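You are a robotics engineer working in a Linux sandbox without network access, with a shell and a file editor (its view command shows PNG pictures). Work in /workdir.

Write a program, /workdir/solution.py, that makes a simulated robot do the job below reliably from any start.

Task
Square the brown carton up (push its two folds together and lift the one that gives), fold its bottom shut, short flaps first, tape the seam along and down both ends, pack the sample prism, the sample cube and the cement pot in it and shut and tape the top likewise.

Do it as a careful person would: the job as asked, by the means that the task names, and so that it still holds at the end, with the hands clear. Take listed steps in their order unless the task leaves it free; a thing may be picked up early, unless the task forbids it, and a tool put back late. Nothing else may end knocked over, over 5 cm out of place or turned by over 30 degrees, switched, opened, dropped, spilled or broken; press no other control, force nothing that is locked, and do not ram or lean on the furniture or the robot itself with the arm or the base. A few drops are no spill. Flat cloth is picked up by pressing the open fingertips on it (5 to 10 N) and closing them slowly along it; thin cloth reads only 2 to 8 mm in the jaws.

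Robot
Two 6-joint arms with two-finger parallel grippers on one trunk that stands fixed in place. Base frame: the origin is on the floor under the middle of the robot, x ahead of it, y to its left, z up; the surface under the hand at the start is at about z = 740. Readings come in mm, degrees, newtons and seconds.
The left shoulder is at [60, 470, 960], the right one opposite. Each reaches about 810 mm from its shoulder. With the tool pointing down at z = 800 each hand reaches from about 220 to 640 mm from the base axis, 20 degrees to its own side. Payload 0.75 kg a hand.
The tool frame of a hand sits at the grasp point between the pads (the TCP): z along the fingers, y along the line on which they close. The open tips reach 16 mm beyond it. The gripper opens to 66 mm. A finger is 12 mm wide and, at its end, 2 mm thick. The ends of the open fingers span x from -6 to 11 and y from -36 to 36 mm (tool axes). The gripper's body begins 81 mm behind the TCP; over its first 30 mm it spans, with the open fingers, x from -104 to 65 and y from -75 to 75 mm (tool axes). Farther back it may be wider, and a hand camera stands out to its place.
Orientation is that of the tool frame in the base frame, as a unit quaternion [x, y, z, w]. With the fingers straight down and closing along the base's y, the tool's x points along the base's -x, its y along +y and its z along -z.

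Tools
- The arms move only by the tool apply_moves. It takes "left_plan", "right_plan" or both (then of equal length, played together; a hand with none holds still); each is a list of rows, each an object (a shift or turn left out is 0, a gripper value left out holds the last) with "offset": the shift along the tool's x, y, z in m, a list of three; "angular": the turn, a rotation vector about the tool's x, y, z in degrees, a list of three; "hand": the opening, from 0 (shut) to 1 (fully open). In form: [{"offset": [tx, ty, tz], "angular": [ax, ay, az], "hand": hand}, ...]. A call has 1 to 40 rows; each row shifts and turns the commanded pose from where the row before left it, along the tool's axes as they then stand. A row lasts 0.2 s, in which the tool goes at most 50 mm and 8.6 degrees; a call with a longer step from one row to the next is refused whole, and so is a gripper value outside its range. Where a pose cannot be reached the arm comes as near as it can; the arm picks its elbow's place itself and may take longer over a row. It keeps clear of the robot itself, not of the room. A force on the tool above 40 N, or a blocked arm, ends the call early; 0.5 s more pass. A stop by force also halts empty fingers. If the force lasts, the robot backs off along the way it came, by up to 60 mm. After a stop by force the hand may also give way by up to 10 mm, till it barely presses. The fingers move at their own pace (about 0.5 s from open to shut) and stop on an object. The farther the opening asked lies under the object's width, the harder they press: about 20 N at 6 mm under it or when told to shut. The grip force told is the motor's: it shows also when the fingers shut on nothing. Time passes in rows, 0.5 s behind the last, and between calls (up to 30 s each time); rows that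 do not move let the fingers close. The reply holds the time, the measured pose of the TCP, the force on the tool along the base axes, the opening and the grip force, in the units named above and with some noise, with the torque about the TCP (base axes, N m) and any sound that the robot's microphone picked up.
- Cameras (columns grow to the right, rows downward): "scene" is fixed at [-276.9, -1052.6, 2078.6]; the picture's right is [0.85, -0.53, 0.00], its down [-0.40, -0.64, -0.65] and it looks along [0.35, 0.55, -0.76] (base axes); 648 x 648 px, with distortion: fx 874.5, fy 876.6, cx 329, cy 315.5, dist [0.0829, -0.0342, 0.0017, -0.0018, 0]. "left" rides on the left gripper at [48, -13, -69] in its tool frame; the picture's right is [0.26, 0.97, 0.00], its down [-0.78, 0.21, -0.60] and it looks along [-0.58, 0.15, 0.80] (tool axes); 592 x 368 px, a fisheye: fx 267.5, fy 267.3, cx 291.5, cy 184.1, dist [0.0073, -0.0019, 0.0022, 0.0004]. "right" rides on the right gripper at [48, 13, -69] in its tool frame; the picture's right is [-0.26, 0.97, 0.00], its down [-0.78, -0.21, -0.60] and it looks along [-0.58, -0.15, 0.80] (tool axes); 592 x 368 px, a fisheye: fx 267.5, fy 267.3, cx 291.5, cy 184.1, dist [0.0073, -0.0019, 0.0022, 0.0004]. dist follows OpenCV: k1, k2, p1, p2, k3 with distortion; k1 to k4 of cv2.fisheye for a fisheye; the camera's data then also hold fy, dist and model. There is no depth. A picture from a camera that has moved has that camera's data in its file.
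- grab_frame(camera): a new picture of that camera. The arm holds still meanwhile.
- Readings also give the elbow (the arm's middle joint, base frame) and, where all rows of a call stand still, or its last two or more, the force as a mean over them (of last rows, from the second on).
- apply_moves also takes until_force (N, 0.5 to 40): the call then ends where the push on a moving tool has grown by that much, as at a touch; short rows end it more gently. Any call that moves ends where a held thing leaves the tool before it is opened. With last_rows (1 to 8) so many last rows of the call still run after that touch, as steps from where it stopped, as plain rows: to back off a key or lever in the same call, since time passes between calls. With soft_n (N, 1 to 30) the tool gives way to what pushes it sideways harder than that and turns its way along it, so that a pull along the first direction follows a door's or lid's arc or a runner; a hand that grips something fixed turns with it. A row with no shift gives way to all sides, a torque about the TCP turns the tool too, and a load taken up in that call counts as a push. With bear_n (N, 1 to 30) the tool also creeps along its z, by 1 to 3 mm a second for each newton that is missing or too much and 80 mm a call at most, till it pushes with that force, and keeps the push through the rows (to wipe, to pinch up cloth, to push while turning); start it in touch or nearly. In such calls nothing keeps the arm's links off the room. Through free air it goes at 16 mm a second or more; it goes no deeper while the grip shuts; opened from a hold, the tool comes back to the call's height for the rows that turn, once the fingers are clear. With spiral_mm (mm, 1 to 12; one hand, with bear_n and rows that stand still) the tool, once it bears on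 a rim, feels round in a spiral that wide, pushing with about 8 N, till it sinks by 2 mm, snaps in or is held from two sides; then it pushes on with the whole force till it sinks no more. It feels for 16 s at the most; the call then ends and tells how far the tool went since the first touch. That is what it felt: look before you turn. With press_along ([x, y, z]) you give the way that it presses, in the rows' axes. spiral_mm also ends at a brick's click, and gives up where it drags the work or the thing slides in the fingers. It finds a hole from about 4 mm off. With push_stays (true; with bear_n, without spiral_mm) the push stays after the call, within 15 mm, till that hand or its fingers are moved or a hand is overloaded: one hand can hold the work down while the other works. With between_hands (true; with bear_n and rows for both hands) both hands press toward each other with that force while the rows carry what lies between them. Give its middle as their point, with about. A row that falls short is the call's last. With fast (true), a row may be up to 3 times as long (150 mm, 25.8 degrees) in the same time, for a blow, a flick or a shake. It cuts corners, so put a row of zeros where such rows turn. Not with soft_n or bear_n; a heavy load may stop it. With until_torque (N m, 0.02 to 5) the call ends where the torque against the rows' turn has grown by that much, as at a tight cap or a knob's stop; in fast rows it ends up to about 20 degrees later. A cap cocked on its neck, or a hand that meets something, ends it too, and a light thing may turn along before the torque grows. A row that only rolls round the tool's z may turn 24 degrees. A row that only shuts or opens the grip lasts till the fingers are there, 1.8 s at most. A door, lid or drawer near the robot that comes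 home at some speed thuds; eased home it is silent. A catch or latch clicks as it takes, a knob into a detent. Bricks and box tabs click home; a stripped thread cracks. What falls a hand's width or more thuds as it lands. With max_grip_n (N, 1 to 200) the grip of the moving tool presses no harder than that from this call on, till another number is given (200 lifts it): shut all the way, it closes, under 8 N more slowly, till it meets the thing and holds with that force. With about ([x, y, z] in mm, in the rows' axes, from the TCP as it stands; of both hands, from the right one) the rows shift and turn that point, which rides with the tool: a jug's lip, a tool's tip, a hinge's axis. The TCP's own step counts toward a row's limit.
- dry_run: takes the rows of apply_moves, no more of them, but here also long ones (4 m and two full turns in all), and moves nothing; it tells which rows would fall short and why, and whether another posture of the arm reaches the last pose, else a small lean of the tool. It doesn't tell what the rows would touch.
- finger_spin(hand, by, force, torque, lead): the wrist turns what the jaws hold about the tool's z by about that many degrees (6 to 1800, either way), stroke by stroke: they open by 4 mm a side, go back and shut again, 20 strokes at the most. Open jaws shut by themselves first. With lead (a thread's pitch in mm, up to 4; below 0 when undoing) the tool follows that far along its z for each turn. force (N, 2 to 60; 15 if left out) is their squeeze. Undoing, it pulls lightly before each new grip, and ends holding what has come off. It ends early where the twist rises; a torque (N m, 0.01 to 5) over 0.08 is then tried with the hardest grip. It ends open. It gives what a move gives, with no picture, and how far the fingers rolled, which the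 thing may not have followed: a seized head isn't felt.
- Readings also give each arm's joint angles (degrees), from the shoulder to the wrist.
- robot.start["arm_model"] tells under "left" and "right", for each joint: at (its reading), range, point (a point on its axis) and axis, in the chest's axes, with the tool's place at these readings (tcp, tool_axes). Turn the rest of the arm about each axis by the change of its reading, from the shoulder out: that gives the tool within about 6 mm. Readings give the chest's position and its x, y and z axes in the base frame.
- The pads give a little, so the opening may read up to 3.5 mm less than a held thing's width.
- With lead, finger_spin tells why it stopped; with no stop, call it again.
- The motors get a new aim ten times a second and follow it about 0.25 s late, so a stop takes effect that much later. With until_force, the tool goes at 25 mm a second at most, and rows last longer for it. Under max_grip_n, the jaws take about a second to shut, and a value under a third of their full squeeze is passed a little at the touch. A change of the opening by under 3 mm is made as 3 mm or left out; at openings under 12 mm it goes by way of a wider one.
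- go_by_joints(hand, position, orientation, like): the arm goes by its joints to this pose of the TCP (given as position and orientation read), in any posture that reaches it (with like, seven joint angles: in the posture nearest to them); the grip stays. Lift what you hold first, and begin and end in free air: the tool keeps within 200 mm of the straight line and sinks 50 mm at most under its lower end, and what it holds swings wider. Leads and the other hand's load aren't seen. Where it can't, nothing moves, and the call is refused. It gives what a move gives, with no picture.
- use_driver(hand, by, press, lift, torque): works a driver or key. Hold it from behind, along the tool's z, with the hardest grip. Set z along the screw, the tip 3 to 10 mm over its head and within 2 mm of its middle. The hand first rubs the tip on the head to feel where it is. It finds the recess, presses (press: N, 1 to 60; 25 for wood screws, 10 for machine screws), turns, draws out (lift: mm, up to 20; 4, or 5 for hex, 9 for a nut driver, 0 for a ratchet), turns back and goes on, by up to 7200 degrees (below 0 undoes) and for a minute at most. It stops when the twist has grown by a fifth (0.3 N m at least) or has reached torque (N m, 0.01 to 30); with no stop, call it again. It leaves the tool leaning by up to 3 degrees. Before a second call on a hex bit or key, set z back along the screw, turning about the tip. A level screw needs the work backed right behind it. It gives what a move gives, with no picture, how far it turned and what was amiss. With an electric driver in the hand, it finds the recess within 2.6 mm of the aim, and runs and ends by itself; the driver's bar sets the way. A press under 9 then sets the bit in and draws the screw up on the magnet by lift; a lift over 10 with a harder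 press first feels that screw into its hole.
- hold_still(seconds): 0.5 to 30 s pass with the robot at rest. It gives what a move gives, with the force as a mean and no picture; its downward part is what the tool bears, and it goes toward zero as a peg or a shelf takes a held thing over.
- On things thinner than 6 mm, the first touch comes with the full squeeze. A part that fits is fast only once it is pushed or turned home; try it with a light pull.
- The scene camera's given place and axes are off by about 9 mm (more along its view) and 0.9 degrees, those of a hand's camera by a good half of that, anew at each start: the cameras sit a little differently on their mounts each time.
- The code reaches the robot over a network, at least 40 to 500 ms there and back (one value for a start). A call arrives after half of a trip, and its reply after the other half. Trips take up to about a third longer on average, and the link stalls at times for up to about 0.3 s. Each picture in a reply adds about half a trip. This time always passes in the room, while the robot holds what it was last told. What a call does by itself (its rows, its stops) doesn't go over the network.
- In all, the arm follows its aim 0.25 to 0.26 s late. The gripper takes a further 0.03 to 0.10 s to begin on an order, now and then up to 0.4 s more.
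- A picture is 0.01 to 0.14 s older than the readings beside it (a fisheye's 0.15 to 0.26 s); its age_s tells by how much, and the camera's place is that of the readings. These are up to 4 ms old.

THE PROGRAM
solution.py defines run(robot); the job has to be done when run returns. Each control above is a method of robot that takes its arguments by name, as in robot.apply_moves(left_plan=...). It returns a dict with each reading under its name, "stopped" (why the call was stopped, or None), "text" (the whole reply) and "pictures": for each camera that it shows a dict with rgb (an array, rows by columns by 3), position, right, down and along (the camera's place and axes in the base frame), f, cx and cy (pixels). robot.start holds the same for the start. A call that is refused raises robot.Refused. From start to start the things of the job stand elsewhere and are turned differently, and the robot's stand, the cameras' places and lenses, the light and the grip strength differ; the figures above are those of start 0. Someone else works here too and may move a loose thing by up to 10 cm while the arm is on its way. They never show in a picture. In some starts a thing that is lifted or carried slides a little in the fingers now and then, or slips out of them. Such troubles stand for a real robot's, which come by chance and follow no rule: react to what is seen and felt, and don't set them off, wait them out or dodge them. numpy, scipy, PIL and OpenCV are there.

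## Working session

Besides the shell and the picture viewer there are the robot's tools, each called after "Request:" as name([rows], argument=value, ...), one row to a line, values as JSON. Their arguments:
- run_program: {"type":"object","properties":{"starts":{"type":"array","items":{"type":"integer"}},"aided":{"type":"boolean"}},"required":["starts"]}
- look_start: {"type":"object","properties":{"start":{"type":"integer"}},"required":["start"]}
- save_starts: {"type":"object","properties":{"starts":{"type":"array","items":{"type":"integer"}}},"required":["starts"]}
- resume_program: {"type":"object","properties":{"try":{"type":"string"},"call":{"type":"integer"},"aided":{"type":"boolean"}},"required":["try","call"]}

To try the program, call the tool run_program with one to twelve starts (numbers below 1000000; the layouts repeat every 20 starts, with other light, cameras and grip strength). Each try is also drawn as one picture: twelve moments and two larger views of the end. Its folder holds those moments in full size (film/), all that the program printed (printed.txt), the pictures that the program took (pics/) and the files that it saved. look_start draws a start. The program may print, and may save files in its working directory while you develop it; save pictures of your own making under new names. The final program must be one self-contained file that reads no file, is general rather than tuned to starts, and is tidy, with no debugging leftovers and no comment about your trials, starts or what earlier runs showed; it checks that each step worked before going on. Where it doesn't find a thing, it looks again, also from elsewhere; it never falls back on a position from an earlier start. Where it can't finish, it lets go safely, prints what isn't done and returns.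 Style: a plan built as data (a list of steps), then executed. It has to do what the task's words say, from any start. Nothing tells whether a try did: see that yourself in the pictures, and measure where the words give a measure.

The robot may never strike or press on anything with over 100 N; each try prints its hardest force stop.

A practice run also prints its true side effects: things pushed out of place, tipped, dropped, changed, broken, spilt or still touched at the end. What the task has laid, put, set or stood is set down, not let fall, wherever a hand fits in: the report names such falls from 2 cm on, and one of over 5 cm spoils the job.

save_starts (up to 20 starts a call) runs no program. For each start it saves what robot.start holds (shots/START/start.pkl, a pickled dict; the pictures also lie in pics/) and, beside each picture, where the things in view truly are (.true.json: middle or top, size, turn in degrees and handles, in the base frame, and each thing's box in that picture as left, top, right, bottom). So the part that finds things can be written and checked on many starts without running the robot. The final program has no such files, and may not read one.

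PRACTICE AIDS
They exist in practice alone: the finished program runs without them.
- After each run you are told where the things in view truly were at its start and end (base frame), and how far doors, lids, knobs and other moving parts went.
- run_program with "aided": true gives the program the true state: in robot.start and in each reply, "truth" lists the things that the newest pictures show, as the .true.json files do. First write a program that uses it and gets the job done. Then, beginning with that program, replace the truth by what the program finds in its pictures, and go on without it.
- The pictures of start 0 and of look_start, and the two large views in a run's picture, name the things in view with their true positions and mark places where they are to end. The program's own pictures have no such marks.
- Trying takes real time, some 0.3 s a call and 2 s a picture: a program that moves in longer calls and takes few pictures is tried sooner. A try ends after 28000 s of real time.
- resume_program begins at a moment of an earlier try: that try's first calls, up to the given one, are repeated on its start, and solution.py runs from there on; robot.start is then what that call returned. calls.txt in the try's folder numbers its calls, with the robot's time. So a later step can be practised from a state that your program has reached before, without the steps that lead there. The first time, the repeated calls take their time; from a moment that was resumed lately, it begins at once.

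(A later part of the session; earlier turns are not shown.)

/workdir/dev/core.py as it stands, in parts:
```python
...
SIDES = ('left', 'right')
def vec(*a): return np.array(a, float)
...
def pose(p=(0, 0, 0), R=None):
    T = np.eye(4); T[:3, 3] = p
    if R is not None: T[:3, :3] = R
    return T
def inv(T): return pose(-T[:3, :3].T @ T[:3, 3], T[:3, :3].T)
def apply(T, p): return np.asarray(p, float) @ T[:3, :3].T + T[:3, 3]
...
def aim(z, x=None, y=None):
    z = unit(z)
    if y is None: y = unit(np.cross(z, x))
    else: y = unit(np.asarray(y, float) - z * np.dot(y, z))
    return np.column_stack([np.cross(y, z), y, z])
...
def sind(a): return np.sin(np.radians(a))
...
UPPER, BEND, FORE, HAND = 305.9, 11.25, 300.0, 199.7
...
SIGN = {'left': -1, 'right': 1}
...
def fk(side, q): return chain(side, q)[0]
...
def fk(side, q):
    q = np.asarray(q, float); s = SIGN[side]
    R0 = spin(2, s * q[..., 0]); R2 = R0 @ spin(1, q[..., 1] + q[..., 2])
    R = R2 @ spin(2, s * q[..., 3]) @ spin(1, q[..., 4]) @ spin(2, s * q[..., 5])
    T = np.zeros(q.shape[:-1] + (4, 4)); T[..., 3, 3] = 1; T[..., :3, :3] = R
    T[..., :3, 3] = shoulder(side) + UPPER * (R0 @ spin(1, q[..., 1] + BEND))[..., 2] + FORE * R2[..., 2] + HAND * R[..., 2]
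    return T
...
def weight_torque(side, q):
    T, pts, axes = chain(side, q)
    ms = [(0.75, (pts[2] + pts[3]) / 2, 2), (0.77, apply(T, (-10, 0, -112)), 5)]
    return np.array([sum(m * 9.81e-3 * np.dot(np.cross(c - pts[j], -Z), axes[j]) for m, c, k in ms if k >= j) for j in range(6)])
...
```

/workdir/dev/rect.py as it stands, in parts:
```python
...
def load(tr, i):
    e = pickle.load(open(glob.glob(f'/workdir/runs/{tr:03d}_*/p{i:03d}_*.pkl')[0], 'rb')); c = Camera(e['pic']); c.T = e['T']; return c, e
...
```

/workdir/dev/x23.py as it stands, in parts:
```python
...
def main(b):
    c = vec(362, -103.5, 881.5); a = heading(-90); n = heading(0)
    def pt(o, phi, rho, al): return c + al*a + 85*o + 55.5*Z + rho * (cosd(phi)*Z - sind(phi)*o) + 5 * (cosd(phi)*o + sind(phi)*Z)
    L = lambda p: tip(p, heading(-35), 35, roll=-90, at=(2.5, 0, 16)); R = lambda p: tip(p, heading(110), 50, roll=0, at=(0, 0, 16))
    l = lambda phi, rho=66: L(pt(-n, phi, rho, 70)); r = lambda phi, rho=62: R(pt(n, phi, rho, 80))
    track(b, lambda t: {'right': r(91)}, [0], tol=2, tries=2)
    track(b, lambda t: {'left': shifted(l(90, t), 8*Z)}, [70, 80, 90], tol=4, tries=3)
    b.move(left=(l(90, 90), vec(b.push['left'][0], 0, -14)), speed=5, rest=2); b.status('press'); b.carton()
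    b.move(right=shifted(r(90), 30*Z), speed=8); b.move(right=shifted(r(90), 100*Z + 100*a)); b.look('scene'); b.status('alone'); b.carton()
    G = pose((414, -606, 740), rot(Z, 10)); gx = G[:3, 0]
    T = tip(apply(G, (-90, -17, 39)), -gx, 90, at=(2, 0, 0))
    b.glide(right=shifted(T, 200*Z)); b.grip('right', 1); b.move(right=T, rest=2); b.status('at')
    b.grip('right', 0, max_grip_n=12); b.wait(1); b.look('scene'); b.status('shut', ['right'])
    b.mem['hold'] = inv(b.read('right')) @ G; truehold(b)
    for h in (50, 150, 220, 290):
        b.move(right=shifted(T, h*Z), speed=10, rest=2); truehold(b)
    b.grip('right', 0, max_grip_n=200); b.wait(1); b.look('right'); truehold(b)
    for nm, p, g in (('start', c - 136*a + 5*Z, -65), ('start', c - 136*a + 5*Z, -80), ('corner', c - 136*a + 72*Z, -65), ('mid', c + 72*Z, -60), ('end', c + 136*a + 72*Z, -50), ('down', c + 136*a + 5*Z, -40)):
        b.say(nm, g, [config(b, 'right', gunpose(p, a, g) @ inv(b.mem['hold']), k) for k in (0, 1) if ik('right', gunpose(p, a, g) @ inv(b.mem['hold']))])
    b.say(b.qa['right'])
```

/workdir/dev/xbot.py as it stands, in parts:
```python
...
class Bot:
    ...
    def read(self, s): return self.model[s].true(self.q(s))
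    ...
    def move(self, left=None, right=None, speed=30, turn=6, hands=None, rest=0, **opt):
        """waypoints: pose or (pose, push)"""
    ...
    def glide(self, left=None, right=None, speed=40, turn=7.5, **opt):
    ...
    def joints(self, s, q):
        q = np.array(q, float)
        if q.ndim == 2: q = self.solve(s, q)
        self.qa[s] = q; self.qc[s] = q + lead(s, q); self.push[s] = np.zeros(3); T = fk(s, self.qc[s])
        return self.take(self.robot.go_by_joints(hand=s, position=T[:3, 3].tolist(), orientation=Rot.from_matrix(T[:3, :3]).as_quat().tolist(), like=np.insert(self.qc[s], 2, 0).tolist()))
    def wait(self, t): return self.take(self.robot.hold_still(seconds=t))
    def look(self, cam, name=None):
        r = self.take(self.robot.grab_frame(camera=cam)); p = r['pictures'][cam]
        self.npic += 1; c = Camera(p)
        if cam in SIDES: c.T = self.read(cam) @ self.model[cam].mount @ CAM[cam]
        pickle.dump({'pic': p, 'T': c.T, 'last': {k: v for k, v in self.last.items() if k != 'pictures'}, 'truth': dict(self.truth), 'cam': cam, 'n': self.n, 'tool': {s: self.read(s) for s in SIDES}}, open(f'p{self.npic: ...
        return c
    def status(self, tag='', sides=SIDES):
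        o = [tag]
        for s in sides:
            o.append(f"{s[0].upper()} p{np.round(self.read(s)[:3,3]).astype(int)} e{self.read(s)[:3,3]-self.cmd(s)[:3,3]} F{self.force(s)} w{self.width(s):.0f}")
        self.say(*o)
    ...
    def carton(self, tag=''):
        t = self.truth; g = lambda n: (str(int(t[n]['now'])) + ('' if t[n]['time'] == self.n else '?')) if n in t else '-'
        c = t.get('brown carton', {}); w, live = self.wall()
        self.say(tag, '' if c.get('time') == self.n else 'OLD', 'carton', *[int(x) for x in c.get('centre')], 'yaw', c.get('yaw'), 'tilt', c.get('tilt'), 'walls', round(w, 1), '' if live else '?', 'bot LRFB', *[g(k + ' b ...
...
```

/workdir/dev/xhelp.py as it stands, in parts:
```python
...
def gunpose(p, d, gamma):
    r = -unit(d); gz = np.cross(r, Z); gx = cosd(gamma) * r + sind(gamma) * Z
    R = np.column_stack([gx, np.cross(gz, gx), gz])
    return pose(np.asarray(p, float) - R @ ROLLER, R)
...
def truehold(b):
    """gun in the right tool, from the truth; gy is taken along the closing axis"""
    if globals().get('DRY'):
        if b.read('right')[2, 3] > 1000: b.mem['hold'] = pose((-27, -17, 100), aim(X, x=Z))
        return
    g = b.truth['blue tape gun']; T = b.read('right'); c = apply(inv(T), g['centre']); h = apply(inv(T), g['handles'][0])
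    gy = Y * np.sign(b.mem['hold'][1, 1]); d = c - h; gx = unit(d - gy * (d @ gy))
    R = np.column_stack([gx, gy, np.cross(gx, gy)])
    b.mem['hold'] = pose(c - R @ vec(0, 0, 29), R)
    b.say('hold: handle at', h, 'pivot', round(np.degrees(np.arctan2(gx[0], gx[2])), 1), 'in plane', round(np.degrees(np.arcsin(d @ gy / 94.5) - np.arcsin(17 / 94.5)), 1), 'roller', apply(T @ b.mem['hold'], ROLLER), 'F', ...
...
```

View /workdir/tmp/s.png

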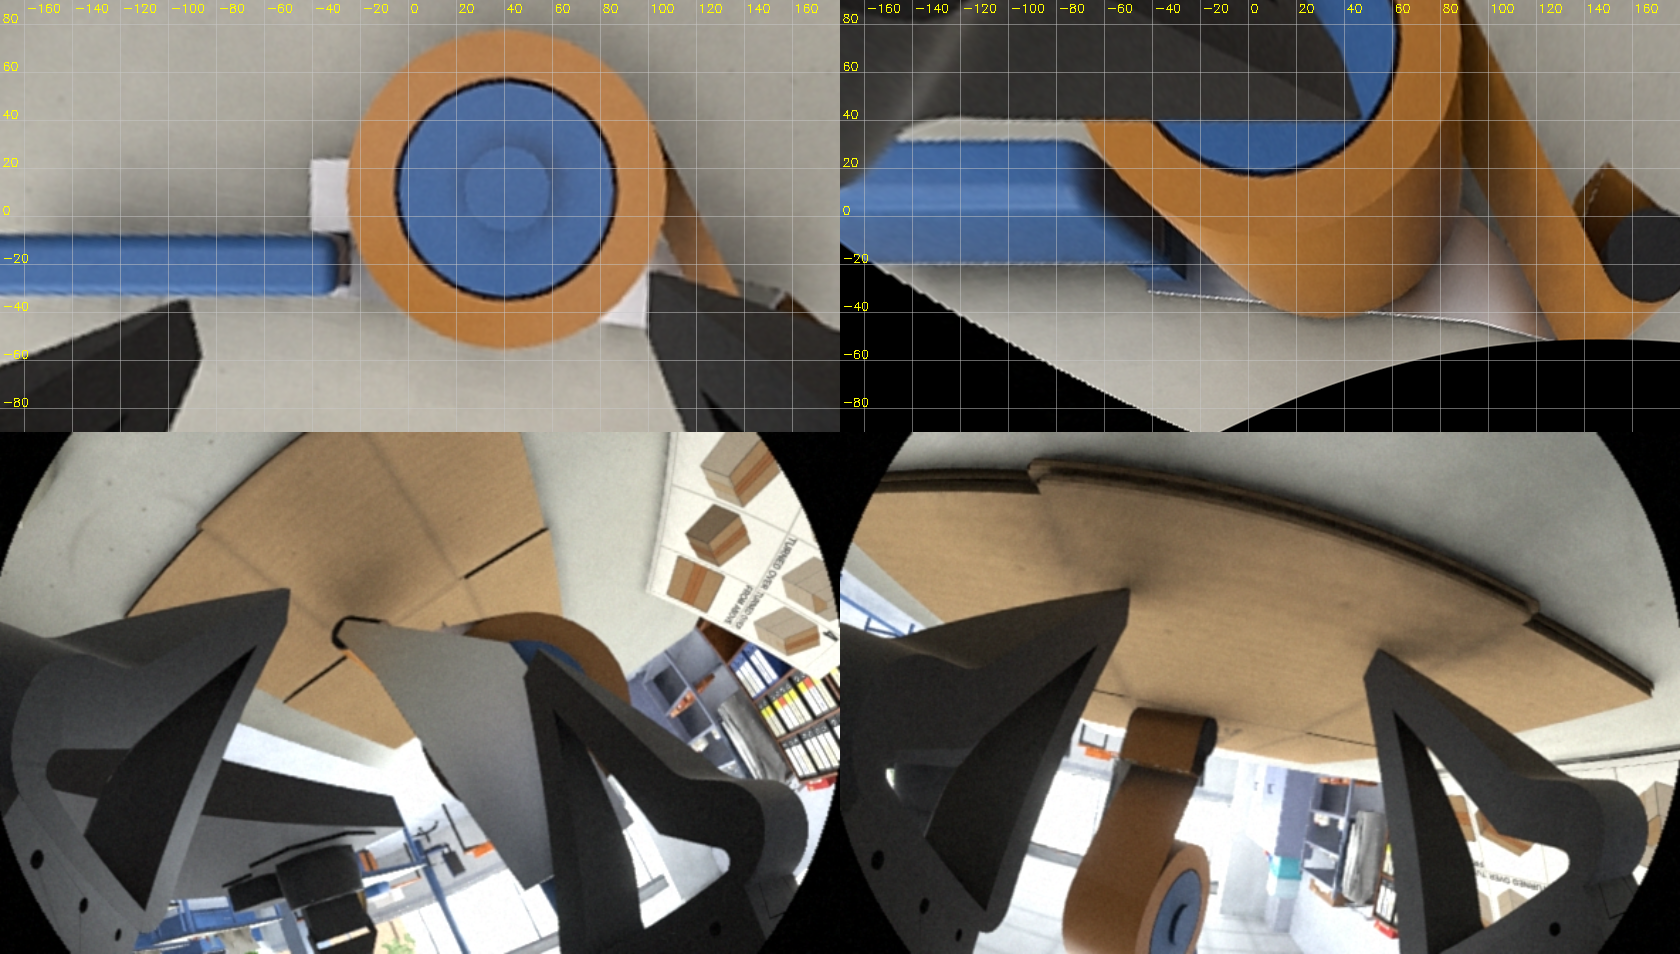

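```bash
cd /workdir; python3 - <<'EOF'
import re
s = open('dev/xhelp.py').read()
s = s.replace("b.mem['hold'] = pose((-27, -17, 100), aim(X, x=Z))", "b.mem['hold'] = pose((27, 17, 88), aim(-X, x=Z))")
open('dev/xhelp.py','w').write(s)
s = open('dev/x23.py').read()
s = s.replace("apply(G, (-90, -17, 39)), -gx, 90", "apply(G, (-76, -17, 39)), gx, 90")
s = s.replace("('start', c - 136*a + 5*Z, -65), ('start', c - 136*a + 5*Z, -80), ('corner', c - 136*a + 72*Z, -65)", "('start', c - 136*a + 10*Z, -68), ('start', c - 146*a + 10*Z, -68), ('s2', c - 136*a + 35*Z, -60), ('corner', c - 136*a + 72*Z, -50), ('over', c - 150*a + 90*Z, -45)")
open('dev/x23.py','w').write(s)
EOF
dev/go x23.py 35 111; cat tmp/log.txt | tail -9
```

```text
runs/035_start14 call 111
[135] start -68 [array([52.9, 33.6, 32.8,  8.1, 97.8, 55. ]), array([  52.9,   33.6,   32.8, -171.9,  -95.4, -125. ])]
[135] start -68 [array([ 53.7,  38. ,  24.8,   8. , 101.2,  56.5]), array([  53.7,   38. ,   24.8, -172. ,  -98.8, -123.5])]
[135] s2 -60 [array([48.4, 20.1, 54.6, 14.6, 84.8, 48.6]), array([  48.4,   20.1,   54.6, -165.4,  -82.4, -131.4])]
[135] corner -50 [array([42.1,  9.6, 70. , 24.9, 76.1, 39.4]), array([  42.1,    9.6,   70. , -155.1,  -73.7, -140.6])]
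[135] over -45 [array([40.3,  7.3, 74. , 30.1, 72.5, 35.7]), array([  40.3,    7.3,   74. , -149.9,  -70.1, -144.3])]
[135] mid -60 [array([33.5,  2.6, 71.5, 19.6, 90.8, 35.5]), array([  33.5,    2.6,   71.5, -160.4,  -88.4, -144.5])]
[135] end -50 [array([-0.4, -9.3, 92.2, 34.6, 98.3,  3.3]), array([  -0.4,   -9.3,   92.2, -145.4,  -95.9, -176.7])]
[135] down -40 [array([-11. ,  -6.5, 111.4,  42.7,  91.2, -19. ]), array([ -11. ,   -6.5,  111.4, -137.3,  -88.8,  161. ])]
[135] [-26.9  -5.1  94.4  -5.6  92.1 -38.4]
```

```bash
cd /workdir; python3 - <<'EOF'
s = open('dev/x23.py').read()
s = s[:s.index("    for nm, p, g")]
s += '''    W = lambda al, z, g: gunpose(c + al*a + z*Z, a, g) @ inv(b.mem['hold'])
    b.glide(right=W(0, 170, -45)); b.move(right=W(-150, 100, -45), speed=20, turn=4, rest=2); b.look('right'); b.look('scene'); truehold(b)
    b.move(right=[W(-150, 60, -55), W(-148, 15, -68)], speed=10, turn=3, rest=2); truehold(b); b.status(); b.look('right'); b.look('left'); b.look('scene')
    for al, z, g, F in ((-136, 15, -68, 0*a), (-136, 15, -68, 5*a), (-136, 30, -64, 5*a), (-136, 45, -60, 5*a), (-136, 60, -55, 5*a), (-132, 69, -52, 4*a - 3*Z), (-124, 72, -50, 2*a - 6*Z), (-100, 72, -52, 2*a - 8*Z), (-60, 72, -60, 2*a - 8*Z)):
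        b.move(right=(W(al, z, g), F), speed=6, turn=3, rest=2); b.status((al, z)); truehold(b); b.carton()
        if z in (45, 69) or al == -60: b.look('right'); b.look('left'); b.look('scene')
'''
open('dev/x23.py','w').write(s)
EOF
dev/go x23.py 35 111
```

```text
runs/035_start14 call 111
Traceback (most recent call last):
  File "<string>", line 266, in run
  File "<string>", line 359, in main
  File "<string>", line 215, in move
  File "<string>", line 168, in solve
RuntimeError: right cannot reach [ 360.    -8.8 1121.9] z [-0.   0.4 -0.9] q None
```

```bash
cd /workdir; sed -i 's/\[W(-150, 60, -55), W(-148, 15, -68)\]/[W(-148, 55, -52), W(-146, 35, -58), W(-145, 15, -66)]/; s/(-136, 15, -68, 0\*a), (-136, 15, -68, 5\*a), (-136, 30, -64, 5\*a), (-136, 45, -60, 5\*a), (-136, 60, -55, 5\*a)/(-136, 15, -66, 0*a), (-136, 15, -66, 5*a), (-136, 30, -62, 5*a), (-136, 45, -57, 5*a), (-136, 60, -54, 5*a)/' dev/x23.py; dev/go x23.py 35 111
```

```text
runs/035_start14 call 111
```

Request:
resume_program(try="runs/035_start14", call=111, aided=true)

```text
start 14: the program ran to its end; ended at 196 s after 31 calls; force stops 0; side effects: sp carton back bottom is still touched; sp gun is still touched; sp carton front bottom is still touched; picture: runs/036_start14/film.png
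truly, at the start (base frame, mm): brown carton middle [400.0, -165.0, 742.0], turned -90.0 degrees; sample prism middle [536.0, 168.0, 760.0], turned -50.0 degrees; brown carton inside top [350.0, -165.0, 828.0], turned -90.0 degrees; sample cube middle [318.0, 72.0, 765.0], turned -53.0 degrees; cement pot middle [417.0, 162.0, 763.0], turned 175.0 degrees; brown carton back wall middle [400.0, -335.0, 752.0], turned to 178.0 degrees (shut 90.0, open 0.0); brown carton right wall middle [400.0, -370.0, 745.0], turned to 2.0 degrees (shut 90.0, open 0.0); brown carton back top flap middle [499.0, -335.0, 752.0], turned to 0.0 degrees (shut 90.0, open 0.0); brown carton back bottom flap middle [301.0, -335.0, 752.0], turned to 0.0 degrees (shut 90.0, open 0.0); brown carton right top flap middle [495.0, -370.0, 745.0], turned to -0.0 degrees (shut 90.0, open 0.0); brown carton right bottom flap middle [305.0, -370.0, 745.0], turned to -0.0 degrees (shut 90.0, open 0.0); brown carton left wall middle [400.0, -130.0, 749.0], turned to 2.0 degrees (shut 90.0, open 0.0); brown carton front top flap middle [499.0, -165.0, 742.0], turned to 0.0 degrees (shut 90.0, open 0.0); brown carton front bottom flap middle [301.0, -165.0, 742.0], turned to 0.0 degrees (shut 90.0, open 0.0); brown carton left top flap middle [495.0, -130.0, 749.0], turned to 0.0 degrees (shut 90.0, open 0.0); brown carton left bottom flap middle [305.0, -130.0, 749.0], turned to 0.0 degrees (shut 90.0, open 0.0)
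truly, at the end (base frame, mm): brown carton middle [264.0, -100.0, 881.0], turned -90.0 degrees; sample prism middle [536.0, 168.0, 760.0], turned -50.0 degrees; brown carton inside top [351.0, -99.0, 931.0], turned -90.0 degrees; brown carton right bottom flap middle [353.0, -181.0, 930.0], turned to 93.3 degrees (shut 90.0, open 0.0); brown carton back bottom flap middle [395.0, -106.0, 941.0], turned to 84.5 degrees (shut 90.0, open 0.0); brown carton front bottom flap middle [307.0, -99.0, 936.0], turned to 90.3 degrees (shut 90.0, open 0.0); brown carton right wall middle [351.0, -224.0, 881.0], turned to 87.7 degrees (shut 90.0, open 0.0); blue tape gun middle [373.0, -27.0, 1108.0], turned 78.0 degrees; brown carton back wall middle [438.0, -106.0, 881.0], turned to 92.3 degrees (shut 90.0, open 0.0); brown carton left bottom flap middle [349.0, -24.0, 931.0], turned to 92.7 degrees (shut 90.0, open 0.0); brown carton right top flap middle [352.0, -224.0, 786.0], turned to -0.0 degrees (shut 90.0, open 0.0); brown carton left wall middle [351.0, 19.0, 881.0], turned to 87.7 degrees (shut 90.0, open 0.0); brown carton front top flap middle [271.0, -100.0, 782.0], turned to 8.2 degrees (shut 90.0, open 0.0); brown carton back top flap middle [441.0, -106.0, 783.0], turned to -3.0 degrees (shut 90.0, open 0.0); brown carton left top flap middle [352.0, 19.0, 786.0], turned to 0.0 degrees (shut 90.0, open 0.0)
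truly, parts that move: brown carton back wall turns from 90 (shut) to 0 (open) degrees: 178 at the start, 90.8 to 178 on the way, 92.3 at the end; brown carton right wall turns from 90 (shut) to 0 (open) degrees: 2 at the start, 2 to 89.2 on the way, 87.7 at the end; brown carton back top flap turns from 90 (shut) to 0 (open) degrees: 0 at the start, -4.1 to 0.2 on the way, -3 at the end; brown carton back bottom flap turns from 90 (shut) to 0 (open) degrees: 0 at the start, -1.4 to 90.4 on the way, 84.5 at the end; brown carton right top flap turns from 90 (shut) to 0 (open) degrees: -0 at the start, -0 to -0 on the way, -0 at the end; brown carton right bottom flap turns from 90 (shut) to 0 (open) degrees: -0 at the start, -0 to 93.5 on the way, 93.3 at the end; brown carton left wall turns from 90 (shut) to 0 (open) degrees: 2 at the start, 2 to 89.2 on the way, 87.7 at the end; brown carton front top flap turns from 90 (shut) to 0 (open) degrees: 0 at the start, 0 to 8.2 on the way, 8.2 at the end
b); b.status(); b.look('right'); b.look('left'); b.look('scene')
    ~~~~~~^^^^^^^^^^^^^^^^^^^^^^^^^^^^^^^^^^^^^^^^^^^^^^^^^^^^^^^^^^^^^^^^^^^^^^^^^^^^^^^^^^^^^^^^
  File "solution.py", line 215, in move
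    q = self.solve(s, blend(cur[s][0], nx[s][0], t), Q[s][-1])
  File "solution.py", line 168, in solve
    if q is None or margin(q) < 0.5: raise RuntimeError(f'{s} cannot reach {T[:3,3]} z {T[:3,2]} q {q}')
                                     ^^^^^^^^^^^^^^^^^^^^^^^^^^^^^^^^^^^^^^^^^^^^^^^^^^^^^^^^^^^^^^^^^^^
RuntimeError: right cannot reach [ 368.2  -35.3 1129.3] z [-0.3  0.5 -0.8] q None
```

```bash
cd /workdir; dev/lg | cut -c1-170 | sed 's/carton //; s/tilt 90 //; s/top 0.*//'; python3 dev/show.py 36 c4 x0.75
```

```text
[112] 0 R e[ 5.8 -1.5  5.3] F[-3.  -3.7 -1.9]
[112]   273 -100 882 yaw -90.0 walls 87.7  bot LRFB 92 93 86 90 
[113] 0 R e[ 3.9 -0.4  5.3] F[-4.4 -3.7 -3.8]
[113]   272 -99 881 yaw -90.0 walls 87.7  bot LRFB 92 93 86 90 
[114] 70 L e[ -2.5  -3.1 -11.5] F[-0.6  0.2 -4. ]
[114]   271 -99 881 yaw -90.0 walls 87.7  bot LRFB 92 93 90 90 
[115] 70 L e[ -2.3  -2.7 -11. ] F[-1.6  3.2 -1.3]
[115]   271 -99 881 yaw -90.0 walls 87.7  bot LRFB 92 93 90 90 
[116] 70 L e[ -3.1  -2.2 -10. ] F[-2.5  5.9  1.1]
[116]   271 -99 881 yaw -90.0 walls 87.7  bot LRFB 92 93 89 90 
[117] 80 L e[-4.5 -1.3 -1.4] F[-3.   7.7  3.3]
[117]   271 -99 881 yaw -90.0 walls 87.7  bot LRFB 92 93 84 90 
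[118] 80 L e[-1.4 -0.7 -1. ] F[-2.5  7.5  3.5]
[118]   271 -99 881 yaw -90.0 walls 87.7  bot LRFB 92 93 83 90 
[119] 90 L e[1.9 1.4 7.8] F[-2.4  7.7  3.7]
[119]   271 -99 881 yaw -90.0 walls 87.7  bot LRFB 92 93 75 90 
[120] 90 L e[2.3 1.5 7.2] F[-2.   6.4  2.1]
[120]   271 -99 881 yaw -90.0 walls 87.7  bot LRFB 92 93 75 90 
[121] 90 L e[3.1 1.8 5.6] F[-1.7  5.2  0.6]
[121]   270 -99 881 yaw -90.0 walls 87.7  bot LRFB 92 93 76 90 
[122] press L p[ 359 -164  957] e[1.4 0.3 6. ] F[ 1.9 -0.2 23.2] w0 R p[ 390 -193  958] e[ 1.4 -0.2  4.7] F[ 1.2 -0.5 12.8] w0
[122]   269 -99 881 yaw -90.0 walls 87.7  bot LRFB 92 93 90 90 
[125] alone L p[ 355 -165  957] e[-3.  -1.5  5.8] F[ 0.3  2.5 25.2] w0 R p[ 389 -291 1047] e[ 0.9  2.5 -7.1] F[ 0.9  0.9 -2.9] w0
[125]   266 -99 881 yaw -90.0 walls 87.7  bot LRFB 92 93 90 84 
[128] at L p[ 355 -165  957] e[-3.  -1.5  5.8] F[ 0.2  2.5 25.5] w0 R p[ 349 -638  783] e[ 4.6 -2.4  3.7] F[ 0.9 -0.2  1.7] w66
[131] shut R p[ 347 -638  781] e[ 2.9 -2.1  2.4] F[0.3 0.1 3.8] w22
[131] hold: handle at [22.2  0.7 12.3] pivot -89.8 in plane 0.4 roller [ 562.  -633.1  769.5] F [0.3 0.1 3.8] 
[132] hold: handle at [21.9  0.3  9.2] pivot -80.4 in plane 0.6 roller [ 550.5 -629.9  769.5] F [ 0.2 -0.5 -6.1] 
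[133] hold: handle at [16.7  0.2  0.6] pivot -50.2 in plane 0.0 roller [ 504.6 -639.2  765.7] F [ 0.8 -0.2 -6.3] 
[134] hold: handle at [ 4.4  0.6 -4.8] pivot -8.6 in plane 0.0 roller [ 375.1 -662.3  761.6] F [ 0.6 -0.1 -7.2] 
[135] hold: handle at [ 4.4 -0.4 -5. ] pivot -9.1 in plane 0.4 roller [ 376.4 -662.7  831.5] F [ 0.8 -0.6 -6.5] 
[138] hold: handle at [ 4.3 -0.5 -4.3] pivot -9.0 in plane 0.5 roller [ 376.5 -662.8  832.5] F [ 0.4 -0.5 -6.4] 
[142] hold: handle at [ 8.2  0.4 -5.8] pivot -17.1 in plane -4.4 roller [391.5  32.1 971.1] F [-3.8 -3.1 -6.6] 
[142] Traceback (most recent call last):
  File "solution.py", line 266, in run
    try: main(b)
         ~~~~^^^
  File "solution.py", line 359, in main
    b.move(right=[W(-148, 55, -52), W(-146, 35, -58), W(-145, 15, -66)], speed=10, turn=3, rest=2); truehold(b); b.status(); b.look('right'); b.look('left'); b.look('scen
    ~~~~~~^^^^^^^^^^^^^^^^^^^^^^^^^^^^^^^^^^^^^^^^^^^^^^^^^^^^^^^^^^^^^^^^^^^^^^^^^^^^^^^^^^^^^^^^
  File "solution.py", line 215, in move
    q = self.solve(s, blend(cur[s][0], nx[s][0], t), Q[s][-1])
  File "solution.py", line 168, in solve
    if q is None or margin(q) < 0.5: raise RuntimeError(f'{s} cannot reach {T[:3,3]} z {T[:3,2]} q {q}')
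                                     ^^^^^^^^^^^^^^^^^^^^^^^^^^^^^^^^^^^^^^^^^^^^^^^^^^^^^^^^^^^^^^^^^^^
RuntimeError: right cannot reach [ 368.2  -35.3 1129.3] z [-0.3  0.5 -0.8] q None
```

View /workdir/tmp/s.png

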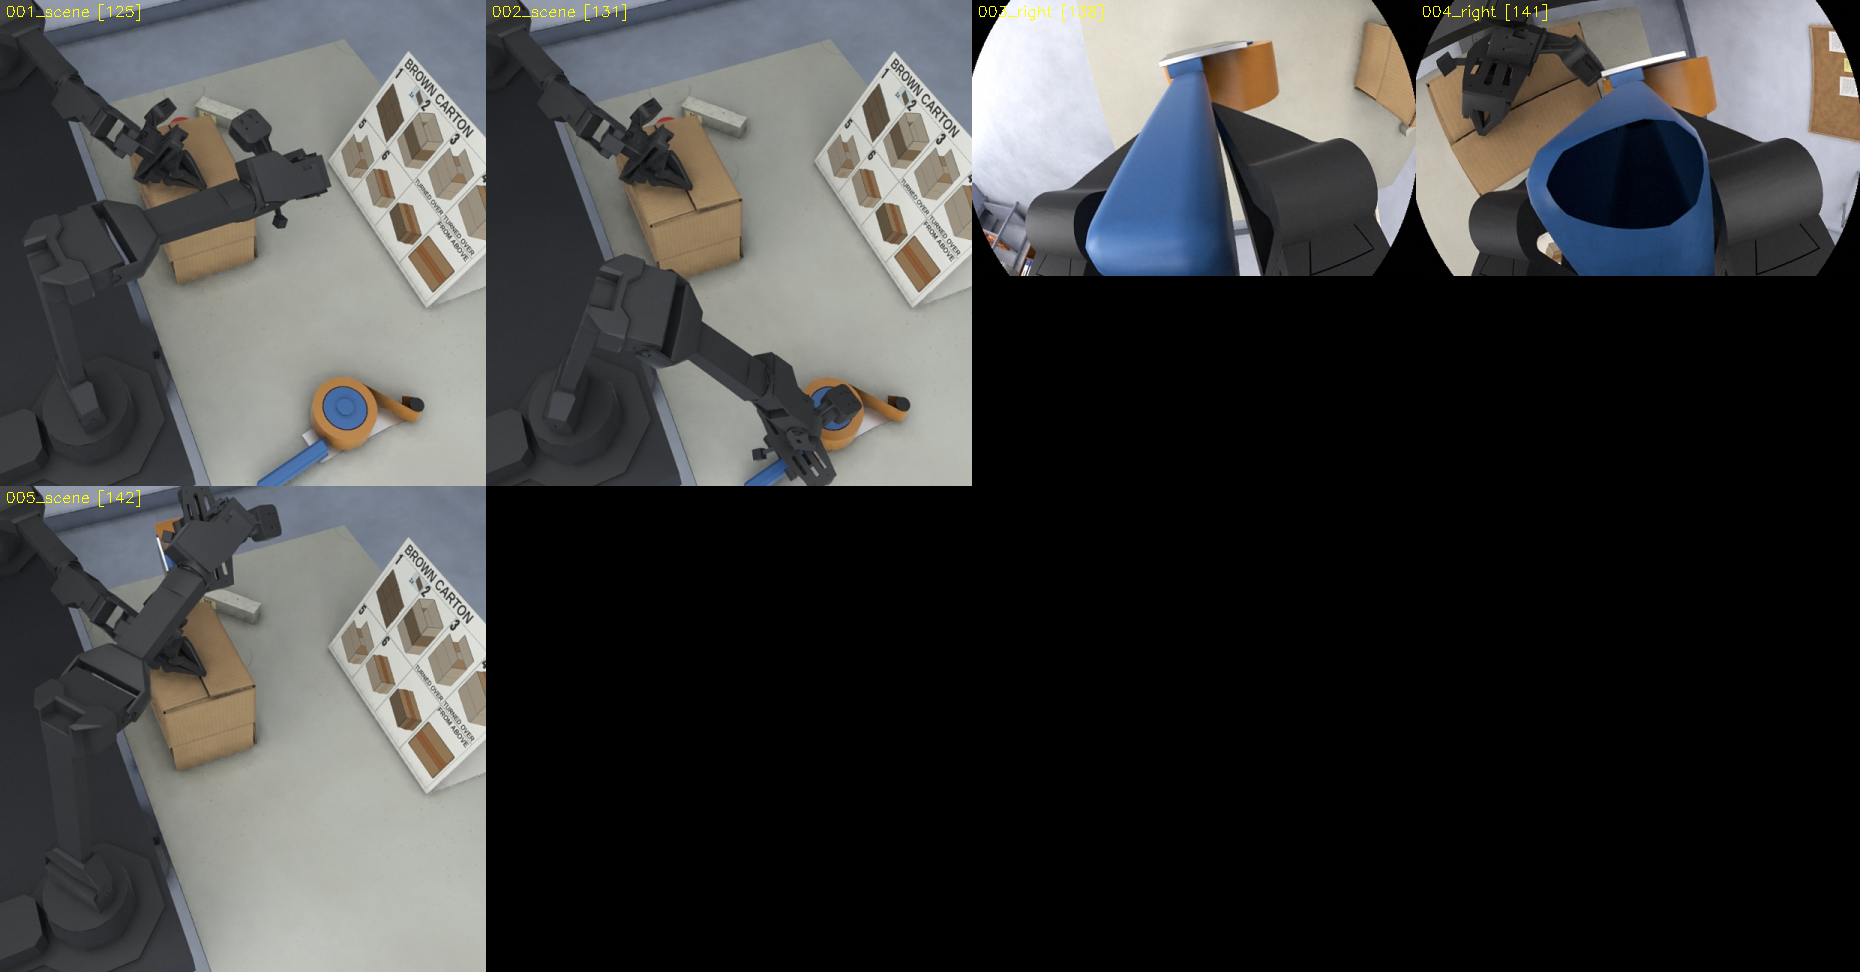

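```bash
cd /workdir
cat > tmp/sag.py <<'EOF'
exec(open('/workdir/dev/core.py').read())
import glob
import matplotlib
EOF
python3 -c "import matplotlib; print(matplotlib.__version__)"; for d in runs/0*; do n=$(wc -l < $d/calls.txt); echo -n "$(basename $d):$n:$(ls $d/log.pkl 2>/dev/null | wc -l) "; done
```

```text
002_start5:29:0 003_start5:19:1 004_start14:103:1 004_start16:104:1 005_start14::0 006_start14:24:1 007_start14:107:1 008_start14:20:1 009_start14:30:1 010_start14:18:1 011_start14::0 012_start14:4:1 013_start14:30:1 014_start14:34:1 015_start14:55:1 016_start14:7:1 017_start14:37:1 018_start14:31:1 019_start14:23:1 020_start14:29:1 021_start14:37:1 022_start14:28:1 023_start14:30:1 024_start14:158:1 025_start14:32:1 026_start14:31:1 027_start14:44:1 028_start14:48:1 029_start14:59:1 030_start14:47:1 031_start14:71:1 032_start14:91:1 033_start14:78:1 034_start14:99:1 035_start14:114:1 036_start14:142:1 Traceback (most recent call last):
  File "<string>", line 1, in <module>
    import matplotlib; print(matplotlib.__version__)
    ^^^^^^^^^^^^^^^^^
ModuleNotFoundError: No module named 'matplotlib'
bash: runs/005_start14/calls.txt: No such file or directory
bash: runs/011_start14/calls.txt: No such file or directory
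```

```bash
cd /workdir; cat > dev/x24.py <<'EOF'
START = 14
def lead(side, q, F=None): return np.zeros(6)
def main(b):
    for s in SIDES: b.joints(s, b.q(s) + vec(0, -5, 0, 0, 0, 0))
    rng = np.random.default_rng(1)
    for i in range(45):
        tg = {}
        for s in SIDES:
            while True:
                q = vec(rng.uniform(-20, 45), rng.uniform(-35, 55), rng.uniform(15, 130), rng.uniform(-90, 90), rng.uniform(20, 110), rng.uniform(-120, 120))
                Ts = fk(s, np.linspace(b.qa[s], q, 15)); P = Ts[:, :3, 3]
                ok = P[:, 2].min() > 900 and P[:, 0].min() > 230 and (P[:, 1] * -SIGN[s]).min() > 100 and (s == 'left' or (P[:, 0] < 520).all() or P[:, 2].min() > 1080) and P[-1, 2] < 1200
                if ok and np.abs(q - b.qa[s]).min() > 4: break
            tg[s] = q
        b.glide(**tg); b.wait(.5)
EOF
dev/go x24.py
```

```text
Still running in the background as job /tmp/bash_jobs.1000/3eb35bb2d91a (pid 4504).
```

```bash
cd /workdir; kill -- -$(cat /tmp/bash_jobs.1000/3eb35bb2d91a/pid); python3 - <<'EOF'
s = open('dev/x24.py').read()
s = s.replace("Ts = fk(s, np.linspace(b.qa[s], q, 15)); P", "Ts = fk(s, np.linspace(b.qa[s], q, 15))[4:]; P").replace("> 100 and", "> 80 and")
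open('dev/x24.py','w').write(s)
EOF
sed -i 's/python3 dev\/dry.py/timeout 120 python3 dev\/dry.py/' dev/go; time dev/go x24.py
```

```text
Traceback (most recent call last):
  File "<string>", line 266, in run
  File "<string>", line 353, in main
  File "<string>", line 229, in glide
  File "<string>", line 185, in play
  File "/workdir/dev/dry.py", line 27, in apply_moves
    q = G['Model'](s).joints(self.T[s], self.q[s]); assert q is not None, 'reach'
                                                           ^^^^^^^^^^^^^
AssertionError: reach

real	0m1.407s
user	0m1.360s
sys	0m0.096s
```

```bash
cd /workdir; sed -i 's/rng.uniform(15, 130)/rng.uniform(30, 130)/' dev/x24.py; time dev/go x24.py
```

```text
real	0m3.243s
user	0m3.378s
sys	0m0.058s
```

Request:
run_program(starts=[14,16], aided=true)

```text
start 14: the program ran to its end; ended at 302 s after 92 calls; force stops 0; side effects: none; picture: runs/037_start14/film.png
truly, at the start (base frame, mm): brown carton middle [400.0, -165.0, 742.0], turned -90.0 degrees; sample prism middle [536.0, 168.0, 760.0], turned -50.0 degrees; brown carton inside top [350.0, -165.0, 828.0], turned -90.0 degrees; sample cube middle [318.0, 72.0, 765.0], turned -53.0 degrees; cement pot middle [417.0, 162.0, 763.0], turned 175.0 degrees; brown carton back wall middle [400.0, -335.0, 752.0], turned to 178.0 degrees (shut 90.0, open 0.0); brown carton right wall middle [400.0, -370.0, 745.0], turned to 2.0 degrees (shut 90.0, open 0.0); brown carton back top flap middle [499.0, -335.0, 752.0], turned to 0.0 degrees (shut 90.0, open 0.0); brown carton back bottom flap middle [301.0, -335.0, 752.0], turned to 0.0 degrees (shut 90.0, open 0.0); brown carton right top flap middle [495.0, -370.0, 745.0], turned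 to -0.0 degrees (shut 90.0, open 0.0); brown carton right bottom flap middle [305.0, -370.0, 745.0], turned to -0.0 degrees (shut 90.0, open 0.0); brown carton left wall middle [400.0, -130.0, 749.0], turned to 2.0 degrees (shut 90.0, open 0.0); brown carton front top flap middle [499.0, -165.0, 742.0], turned to 0.0 degrees (shut 90.0, open 0.0); brown carton front bottom flap middle [301.0, -165.0, 742.0], turned to 0.0 degrees (shut 90.0, open 0.0); brown carton left top flap middle [495.0, -130.0, 749.0], turned to 0.0 degrees (shut 90.0, open 0.0); brown carton left bottom flap middle [305.0, -130.0, 749.0], turned to 0.0 degrees (shut 90.0, open 0.0)
truly, at the end (base frame, mm): brown carton middle [400.0, -165.0, 742.0], turned -90.0 degrees; sample prism middle [536.0, 168.0, 760.0], turned -50.0 degrees; brown carton inside top [350.0, -165.0, 828.0], turned -90.0 degrees; sample cube middle [318.0, 72.0, 765.0], turned -53.0 degrees; cement pot middle [417.0, 162.0, 763.0], turned 175.0 degrees; brown carton back top flap middle [499.0, -335.0, 752.0], turned to 0.0 degrees (shut 90.0, open 0.0); brown carton right top flap middle [495.0, -370.0, 745.0], turned to -0.0 degrees (shut 90.0, open 0.0); brown carton back wall middle [400.0, -335.0, 752.0], turned to 178.0 degrees (shut 90.0, open 0.0); brown carton right wall middle [400.0, -370.0, 745.0], turned to 2.0 degrees (shut 90.0, open 0.0); brown carton back bottom flap middle [301.0, -335.0, 752.0], turned to 0.0 degrees (shut 90.0, open 0.0); brown carton right bottom flap middle [305.0, -370.0, 745.0], turned to -0.0 degrees (shut 90.0, open 0.0); blue tape gun middle [414.0, -606.0, 769.0], turned 10.0 degrees; brown carton front top flap middle [499.0, -165.0, 742.0], turned to 0.0 degrees (shut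 90.0, open 0.0); brown carton left top flap middle [495.0, -130.0, 749.0], turned to 0.0 degrees (shut 90.0, open 0.0); leaflet middle [799.0, -250.0, 873.0], turned -90.0 degrees; brown carton left wall middle [400.0, -130.0, 749.0], turned to 2.0 degrees (shut 90.0, open 0.0)
truly, parts that move: brown carton back wall turns from 90 (shut) to 0 (open) degrees: 178 at the start, 178 to 178 on the way, 178 at the end; brown carton right wall turns from 90 (shut) to 0 (open) degrees: 2 at the start, 2 to 2 on the way, 2 at the end; brown carton back top flap turns from 90 (shut) to 0 (open) degrees: 0 at the start, 0 to 0 on the way, 0 at the end; brown carton back bottom flap turns from 90 (shut) to 0 (open) degrees: 0 at the start, 0 to 0 on the way, 0 at the end; brown carton right top flap turns from 90 (shut) to 0 (open) degrees: -0 at the start, -0 to -0 on the way, -0 at the end; brown carton right bottom flap turns from 90 (shut) to 0 (open) degrees: -0 at the start, -0 to -0 on the way, -0 at the end; brown carton left wall turns from 90 (shut) to 0 (open) degrees: 2 at the start, 2 to 2 on the way, 2 at the end; brown carton front top flap turns from 90 (shut) to 0 (open) degrees: 0 at the start, 0 to 0 on the way, 0 at the end

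start 16: the program ran to its end; ended at 303 s after 92 calls; force stops 0; side effects: none; picture: runs/037_start16/film.png
truly, at the start (base frame, mm): brown carton middle [400.0, -115.0, 742.0], turned -90.0 degrees; sample prism middle [582.0, 134.0, 760.0], turned -57.0 degrees; brown carton inside top [350.0, -115.0, 828.0], turned -90.0 degrees; sample cube middle [466.0, 58.0, 765.0], turned -169.0 degrees; cement pot middle [341.0, 141.0, 763.0], turned 51.0 degrees; brown carton left bottom flap middle [305.0, -80.0, 749.0], turned to 0.0 degrees (shut 90.0, open 0.0); brown carton front bottom flap middle [301.0, -115.0, 742.0], turned to 0.0 degrees (shut 90.0, open 0.0); brown carton left wall middle [400.0, -80.0, 749.0], turned to 2.0 degrees (shut 90.0, open 0.0); brown carton back bottom flap middle [301.0, -285.0, 752.0], turned to 0.0 degrees (shut 90.0, open 0.0); brown carton back wall middle [400.0, -285.0, 752.0], turned to 178.0 degrees (shut 90.0, open 0.0); brown carton right bottom flap middle [305.0, -320.0, 745.0], turned to -0.0 degrees (shut 90.0, open 0.0); brown carton left top flap middle [495.0, -80.0, 749.0], turned to 0.0 degrees (shut 90.0, open 0.0); brown carton front top flap middle [499.0, -115.0, 742.0], turned to 0.0 degrees (shut 90.0, open 0.0); brown carton right wall middle [400.0, -320.0, 745.0], turned to 2.0 degrees (shut 90.0, open 0.0); brown carton back top flap middle [499.0, -285.0, 752.0], turned to 0.0 degrees (shut 90.0, open 0.0)
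truly, at the end (base frame, mm): brown carton middle [400.0, -115.0, 742.0], turned -90.0 degrees; sample prism middle [582.0, 134.0, 760.0], turned -57.0 degrees; brown carton inside top [350.0, -115.0, 828.0], turned -90.0 degrees; sample cube middle [466.0, 58.0, 765.0], turned -169.0 degrees; cement pot middle [341.0, 141.0, 763.0], turned 51.0 degrees; brown carton back wall middle [400.0, -285.0, 752.0], turned to 178.0 degrees (shut 90.0, open 0.0); brown carton right wall middle [400.0, -320.0, 745.0], turned to 2.0 degrees (shut 90.0, open 0.0); brown carton back top flap middle [499.0, -285.0, 752.0], turned to 0.0 degrees (shut 90.0, open 0.0); brown carton back bottom flap middle [301.0, -285.0, 752.0], turned to 0.0 degrees (shut 90.0, open 0.0); brown carton right top flap middle [495.0, -320.0, 745.0], turned to -0.0 degrees (shut 90.0, open 0.0); brown carton right bottom flap middle [305.0, -320.0, 745.0], turned to -0.0 degrees (shut 90.0, open 0.0); brown carton front top flap middle [499.0, -115.0, 742.0], turned to 0.0 degrees (shut 90.0, open 0.0); brown carton left wall middle [400.0, -80.0, 749.0], turned to 2.0 degrees (shut 90.0, open 0.0); brown carton front bottom flap middle [301.0, -115.0, 742.0], turned to 0.0 degrees (shut 90.0, open 0.0); brown carton left top flap middle [495.0, -80.0, 749.0], turned to 0.0 degrees (shut 90.0, open 0.0); brown carton left bottom flap middle [305.0, -80.0, 749.0], turned to 0.0 degrees (shut 90.0, open 0.0)
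truly, parts that move: brown carton left bottom flap turns from 90 (shut) to 0 (open) degrees: 0 at the start, 0 to 0 on the way, 0 at the end; brown carton front bottom flap turns from 90 (shut) to 0 (open) degrees: 0 at the start, 0 to 0 on the way, 0 at the end; brown carton left wall turns from 90 (shut) to 0 (open) degrees: 2 at the start, 2 to 2 on the way, 2 at the end; brown carton back bottom flap turns from 90 (shut) to 0 (open) degrees: 0 at the start, 0 to 0 on the way, 0 at the end; brown carton back wall turns from 90 (shut) to 0 (open) degrees: 178 at the start, 178 to 178 on the way, 178 at the end; brown carton right bottom flap turns from 90 (shut) to 0 (open) degrees: -0 at the start, -0 to -0 on the way, -0 at the end; brown carton left top flap turns from 90 (shut) to 0 (open) degrees: 0 at the start, 0 to 0 on the way, 0 at the end; brown carton front top flap turns from 90 (shut) to 0 (open) degrees: 0 at the start, 0 to 0 on the way, 0 at the end
```

```bash
cd /workdir; cat > tmp/sag.py <<'EOF'
exec(open('/workdir/dev/core.py').read())
import glob
np.set_printoptions(precision=2)
for d in sorted(glob.glob('/workdir/runs/037_*')):
    log = pickle.load(open(d + '/log.pkl', 'rb'))
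    for s in SIDES:
        qc = np.array([e['qc'][s] for e in log]); q = np.array([np.delete(e['r'][s + '_joint angles'], 2) for e in log])
        idx = [i for i in range(4, len(log)) if np.abs(qc[i] - qc[i-1]).max() < 1e-6 and np.abs(qc[i-1] - qc[i-2]).min() > 1e-6]
        E = np.array([q[i] - qc[i] for i in idx]); S = np.array([np.sign(qc[i] - qc[i-2]) for i in idx]); W = np.array([weight_torque(s, qc[i]) for i in idx]); Q = qc[idx]
        print(d[-7:], s, len(idx), 'settle', np.abs(np.array([q[i] - q[i-1] for i in idx])).mean(0))
        for j in range(6):
            A = np.column_stack([np.ones(len(idx)), S[:, j], W[:, j], np.abs(W[:, j]) * S[:, j]])
            if j == 1: A = np.column_stack([A, sind(Q[:, 1] + BEND)])
            x = np.linalg.lstsq(A, E[:, j], rcond=1e-6)[0]
            print('  j', j, 'const,fric,grav,loadfric', x, 'res', (E[:, j] - A @ x).std().round(2), 'raw', E[:, j].std().round(2), 'W', W[:, j].min().round(1), W[:, j].max().round(1))
EOF
python3 tmp/sag.py
```

```text
start14 left 45 settle [0.   0.02 0.03 0.01 0.02 0.02]
  j 0 const,fric,grav,loadfric [ 0.02 -0.13  0.    0.  ] res 0.14 raw 0.2 W 0.0 0.0
  j 1 const,fric,grav,loadfric [ 0.17  0.03  0.17 -0.11 -0.14] res 0.17 raw 0.46 W 1.6 7.9
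  j 2 const,fric,grav,loadfric [-0.31 -0.08  0.25 -0.08] res 0.25 raw 0.46 W 1.9 3.9
  j 3 const,fric,grav,loadfric [-0.1   0.    0.8  -0.21] res 0.22 raw 0.38 W -0.7 0.6
  j 4 const,fric,grav,loadfric [-0.06 -0.16  0.12 -0.26] res 0.2 raw 0.31 W -0.5 0.5
  j 5 const,fric,grav,loadfric [ 0.04 -0.18  1.22 -0.64] res 0.27 raw 0.33 W -0.1 0.1
start14 right 45 settle [0.01 0.03 0.05 0.03 0.02 0.01]
  j 0 const,fric,grav,loadfric [-0.15 -0.13  0.    0.  ] res 0.14 raw 0.2 W 0.0 0.0
  j 1 const,fric,grav,loadfric [-0.82 -0.26  0.39 -0.07 -0.64] res 0.16 raw 0.47 W 2.0 7.1
  j 2 const,fric,grav,loadfric [-0.14 -0.21  0.11 -0.04] res 0.3 raw 0.45 W 1.8 4.0
  j 3 const,fric,grav,loadfric [-0.05 -0.13  0.81  0.02] res 0.2 raw 0.45 W -0.7 0.6
  j 4 const,fric,grav,loadfric [ 0.21 -0.14  0.25 -0.32] res 0.2 raw 0.31 W -0.5 0.5
  j 5 const,fric,grav,loadfric [-0.16 -0.23  4.33  0.7 ] res 0.28 raw 0.4 W -0.1 0.1
start16 left 45 settle [0.02 0.03 0.06 0.03 0.03 0.03]
  j 0 const,fric,grav,loadfric [-0.06 -0.14  0.    0.  ] res 0.16 raw 0.21 W 0.0 0.0
  j 1 const,fric,grav,loadfric [ 0.29  0.01  0.17 -0.12 -0.15] res 0.17 raw 0.5 W 1.6 7.9
  j 2 const,fric,grav,loadfric [-0.25 -0.05  0.18 -0.09] res 0.27 raw 0.48 W 1.9 3.9
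  j 3 const,fric,grav,loadfric [-0.05 -0.22  0.79  0.37] res 0.25 raw 0.39 W -0.7 0.6
  j 4 const,fric,grav,loadfric [ 0.02 -0.21  0.39 -0.03] res 0.21 raw 0.36 W -0.5 0.6
  j 5 const,fric,grav,loadfric [-0.07 -0.13  2.34 -0.31] res 0.3 raw 0.33 W -0.1 0.1
start16 right 45 settle [0.   0.03 0.05 0.02 0.02 0.02]
  j 0 const,fric,grav,loadfric [-0.15 -0.12  0.    0.  ] res 0.14 raw 0.18 W 0.0 0.0
  j 1 const,fric,grav,loadfric [-0.16  0.08  0.26 -0.13 -0.56] res 0.17 raw 0.46 W 2.0 7.1
  j 2 const,fric,grav,loadfric [-0.27  0.09  0.13 -0.1 ] res 0.26 raw 0.37 W 1.8 4.0
  j 3 const,fric,grav,loadfric [-0.03 -0.07  0.63 -0.36] res 0.2 raw 0.46 W -0.7 0.6
  j 4 const,fric,grav,loadfric [ 0.14 -0.1   0.53 -0.07] res 0.2 raw 0.28 W -0.5 0.5
  j 5 const,fric,grav,loadfric [-0.14 -0.1   3.73 -2.58] res 0.35 raw 0.43 W -0.1 0.1
```

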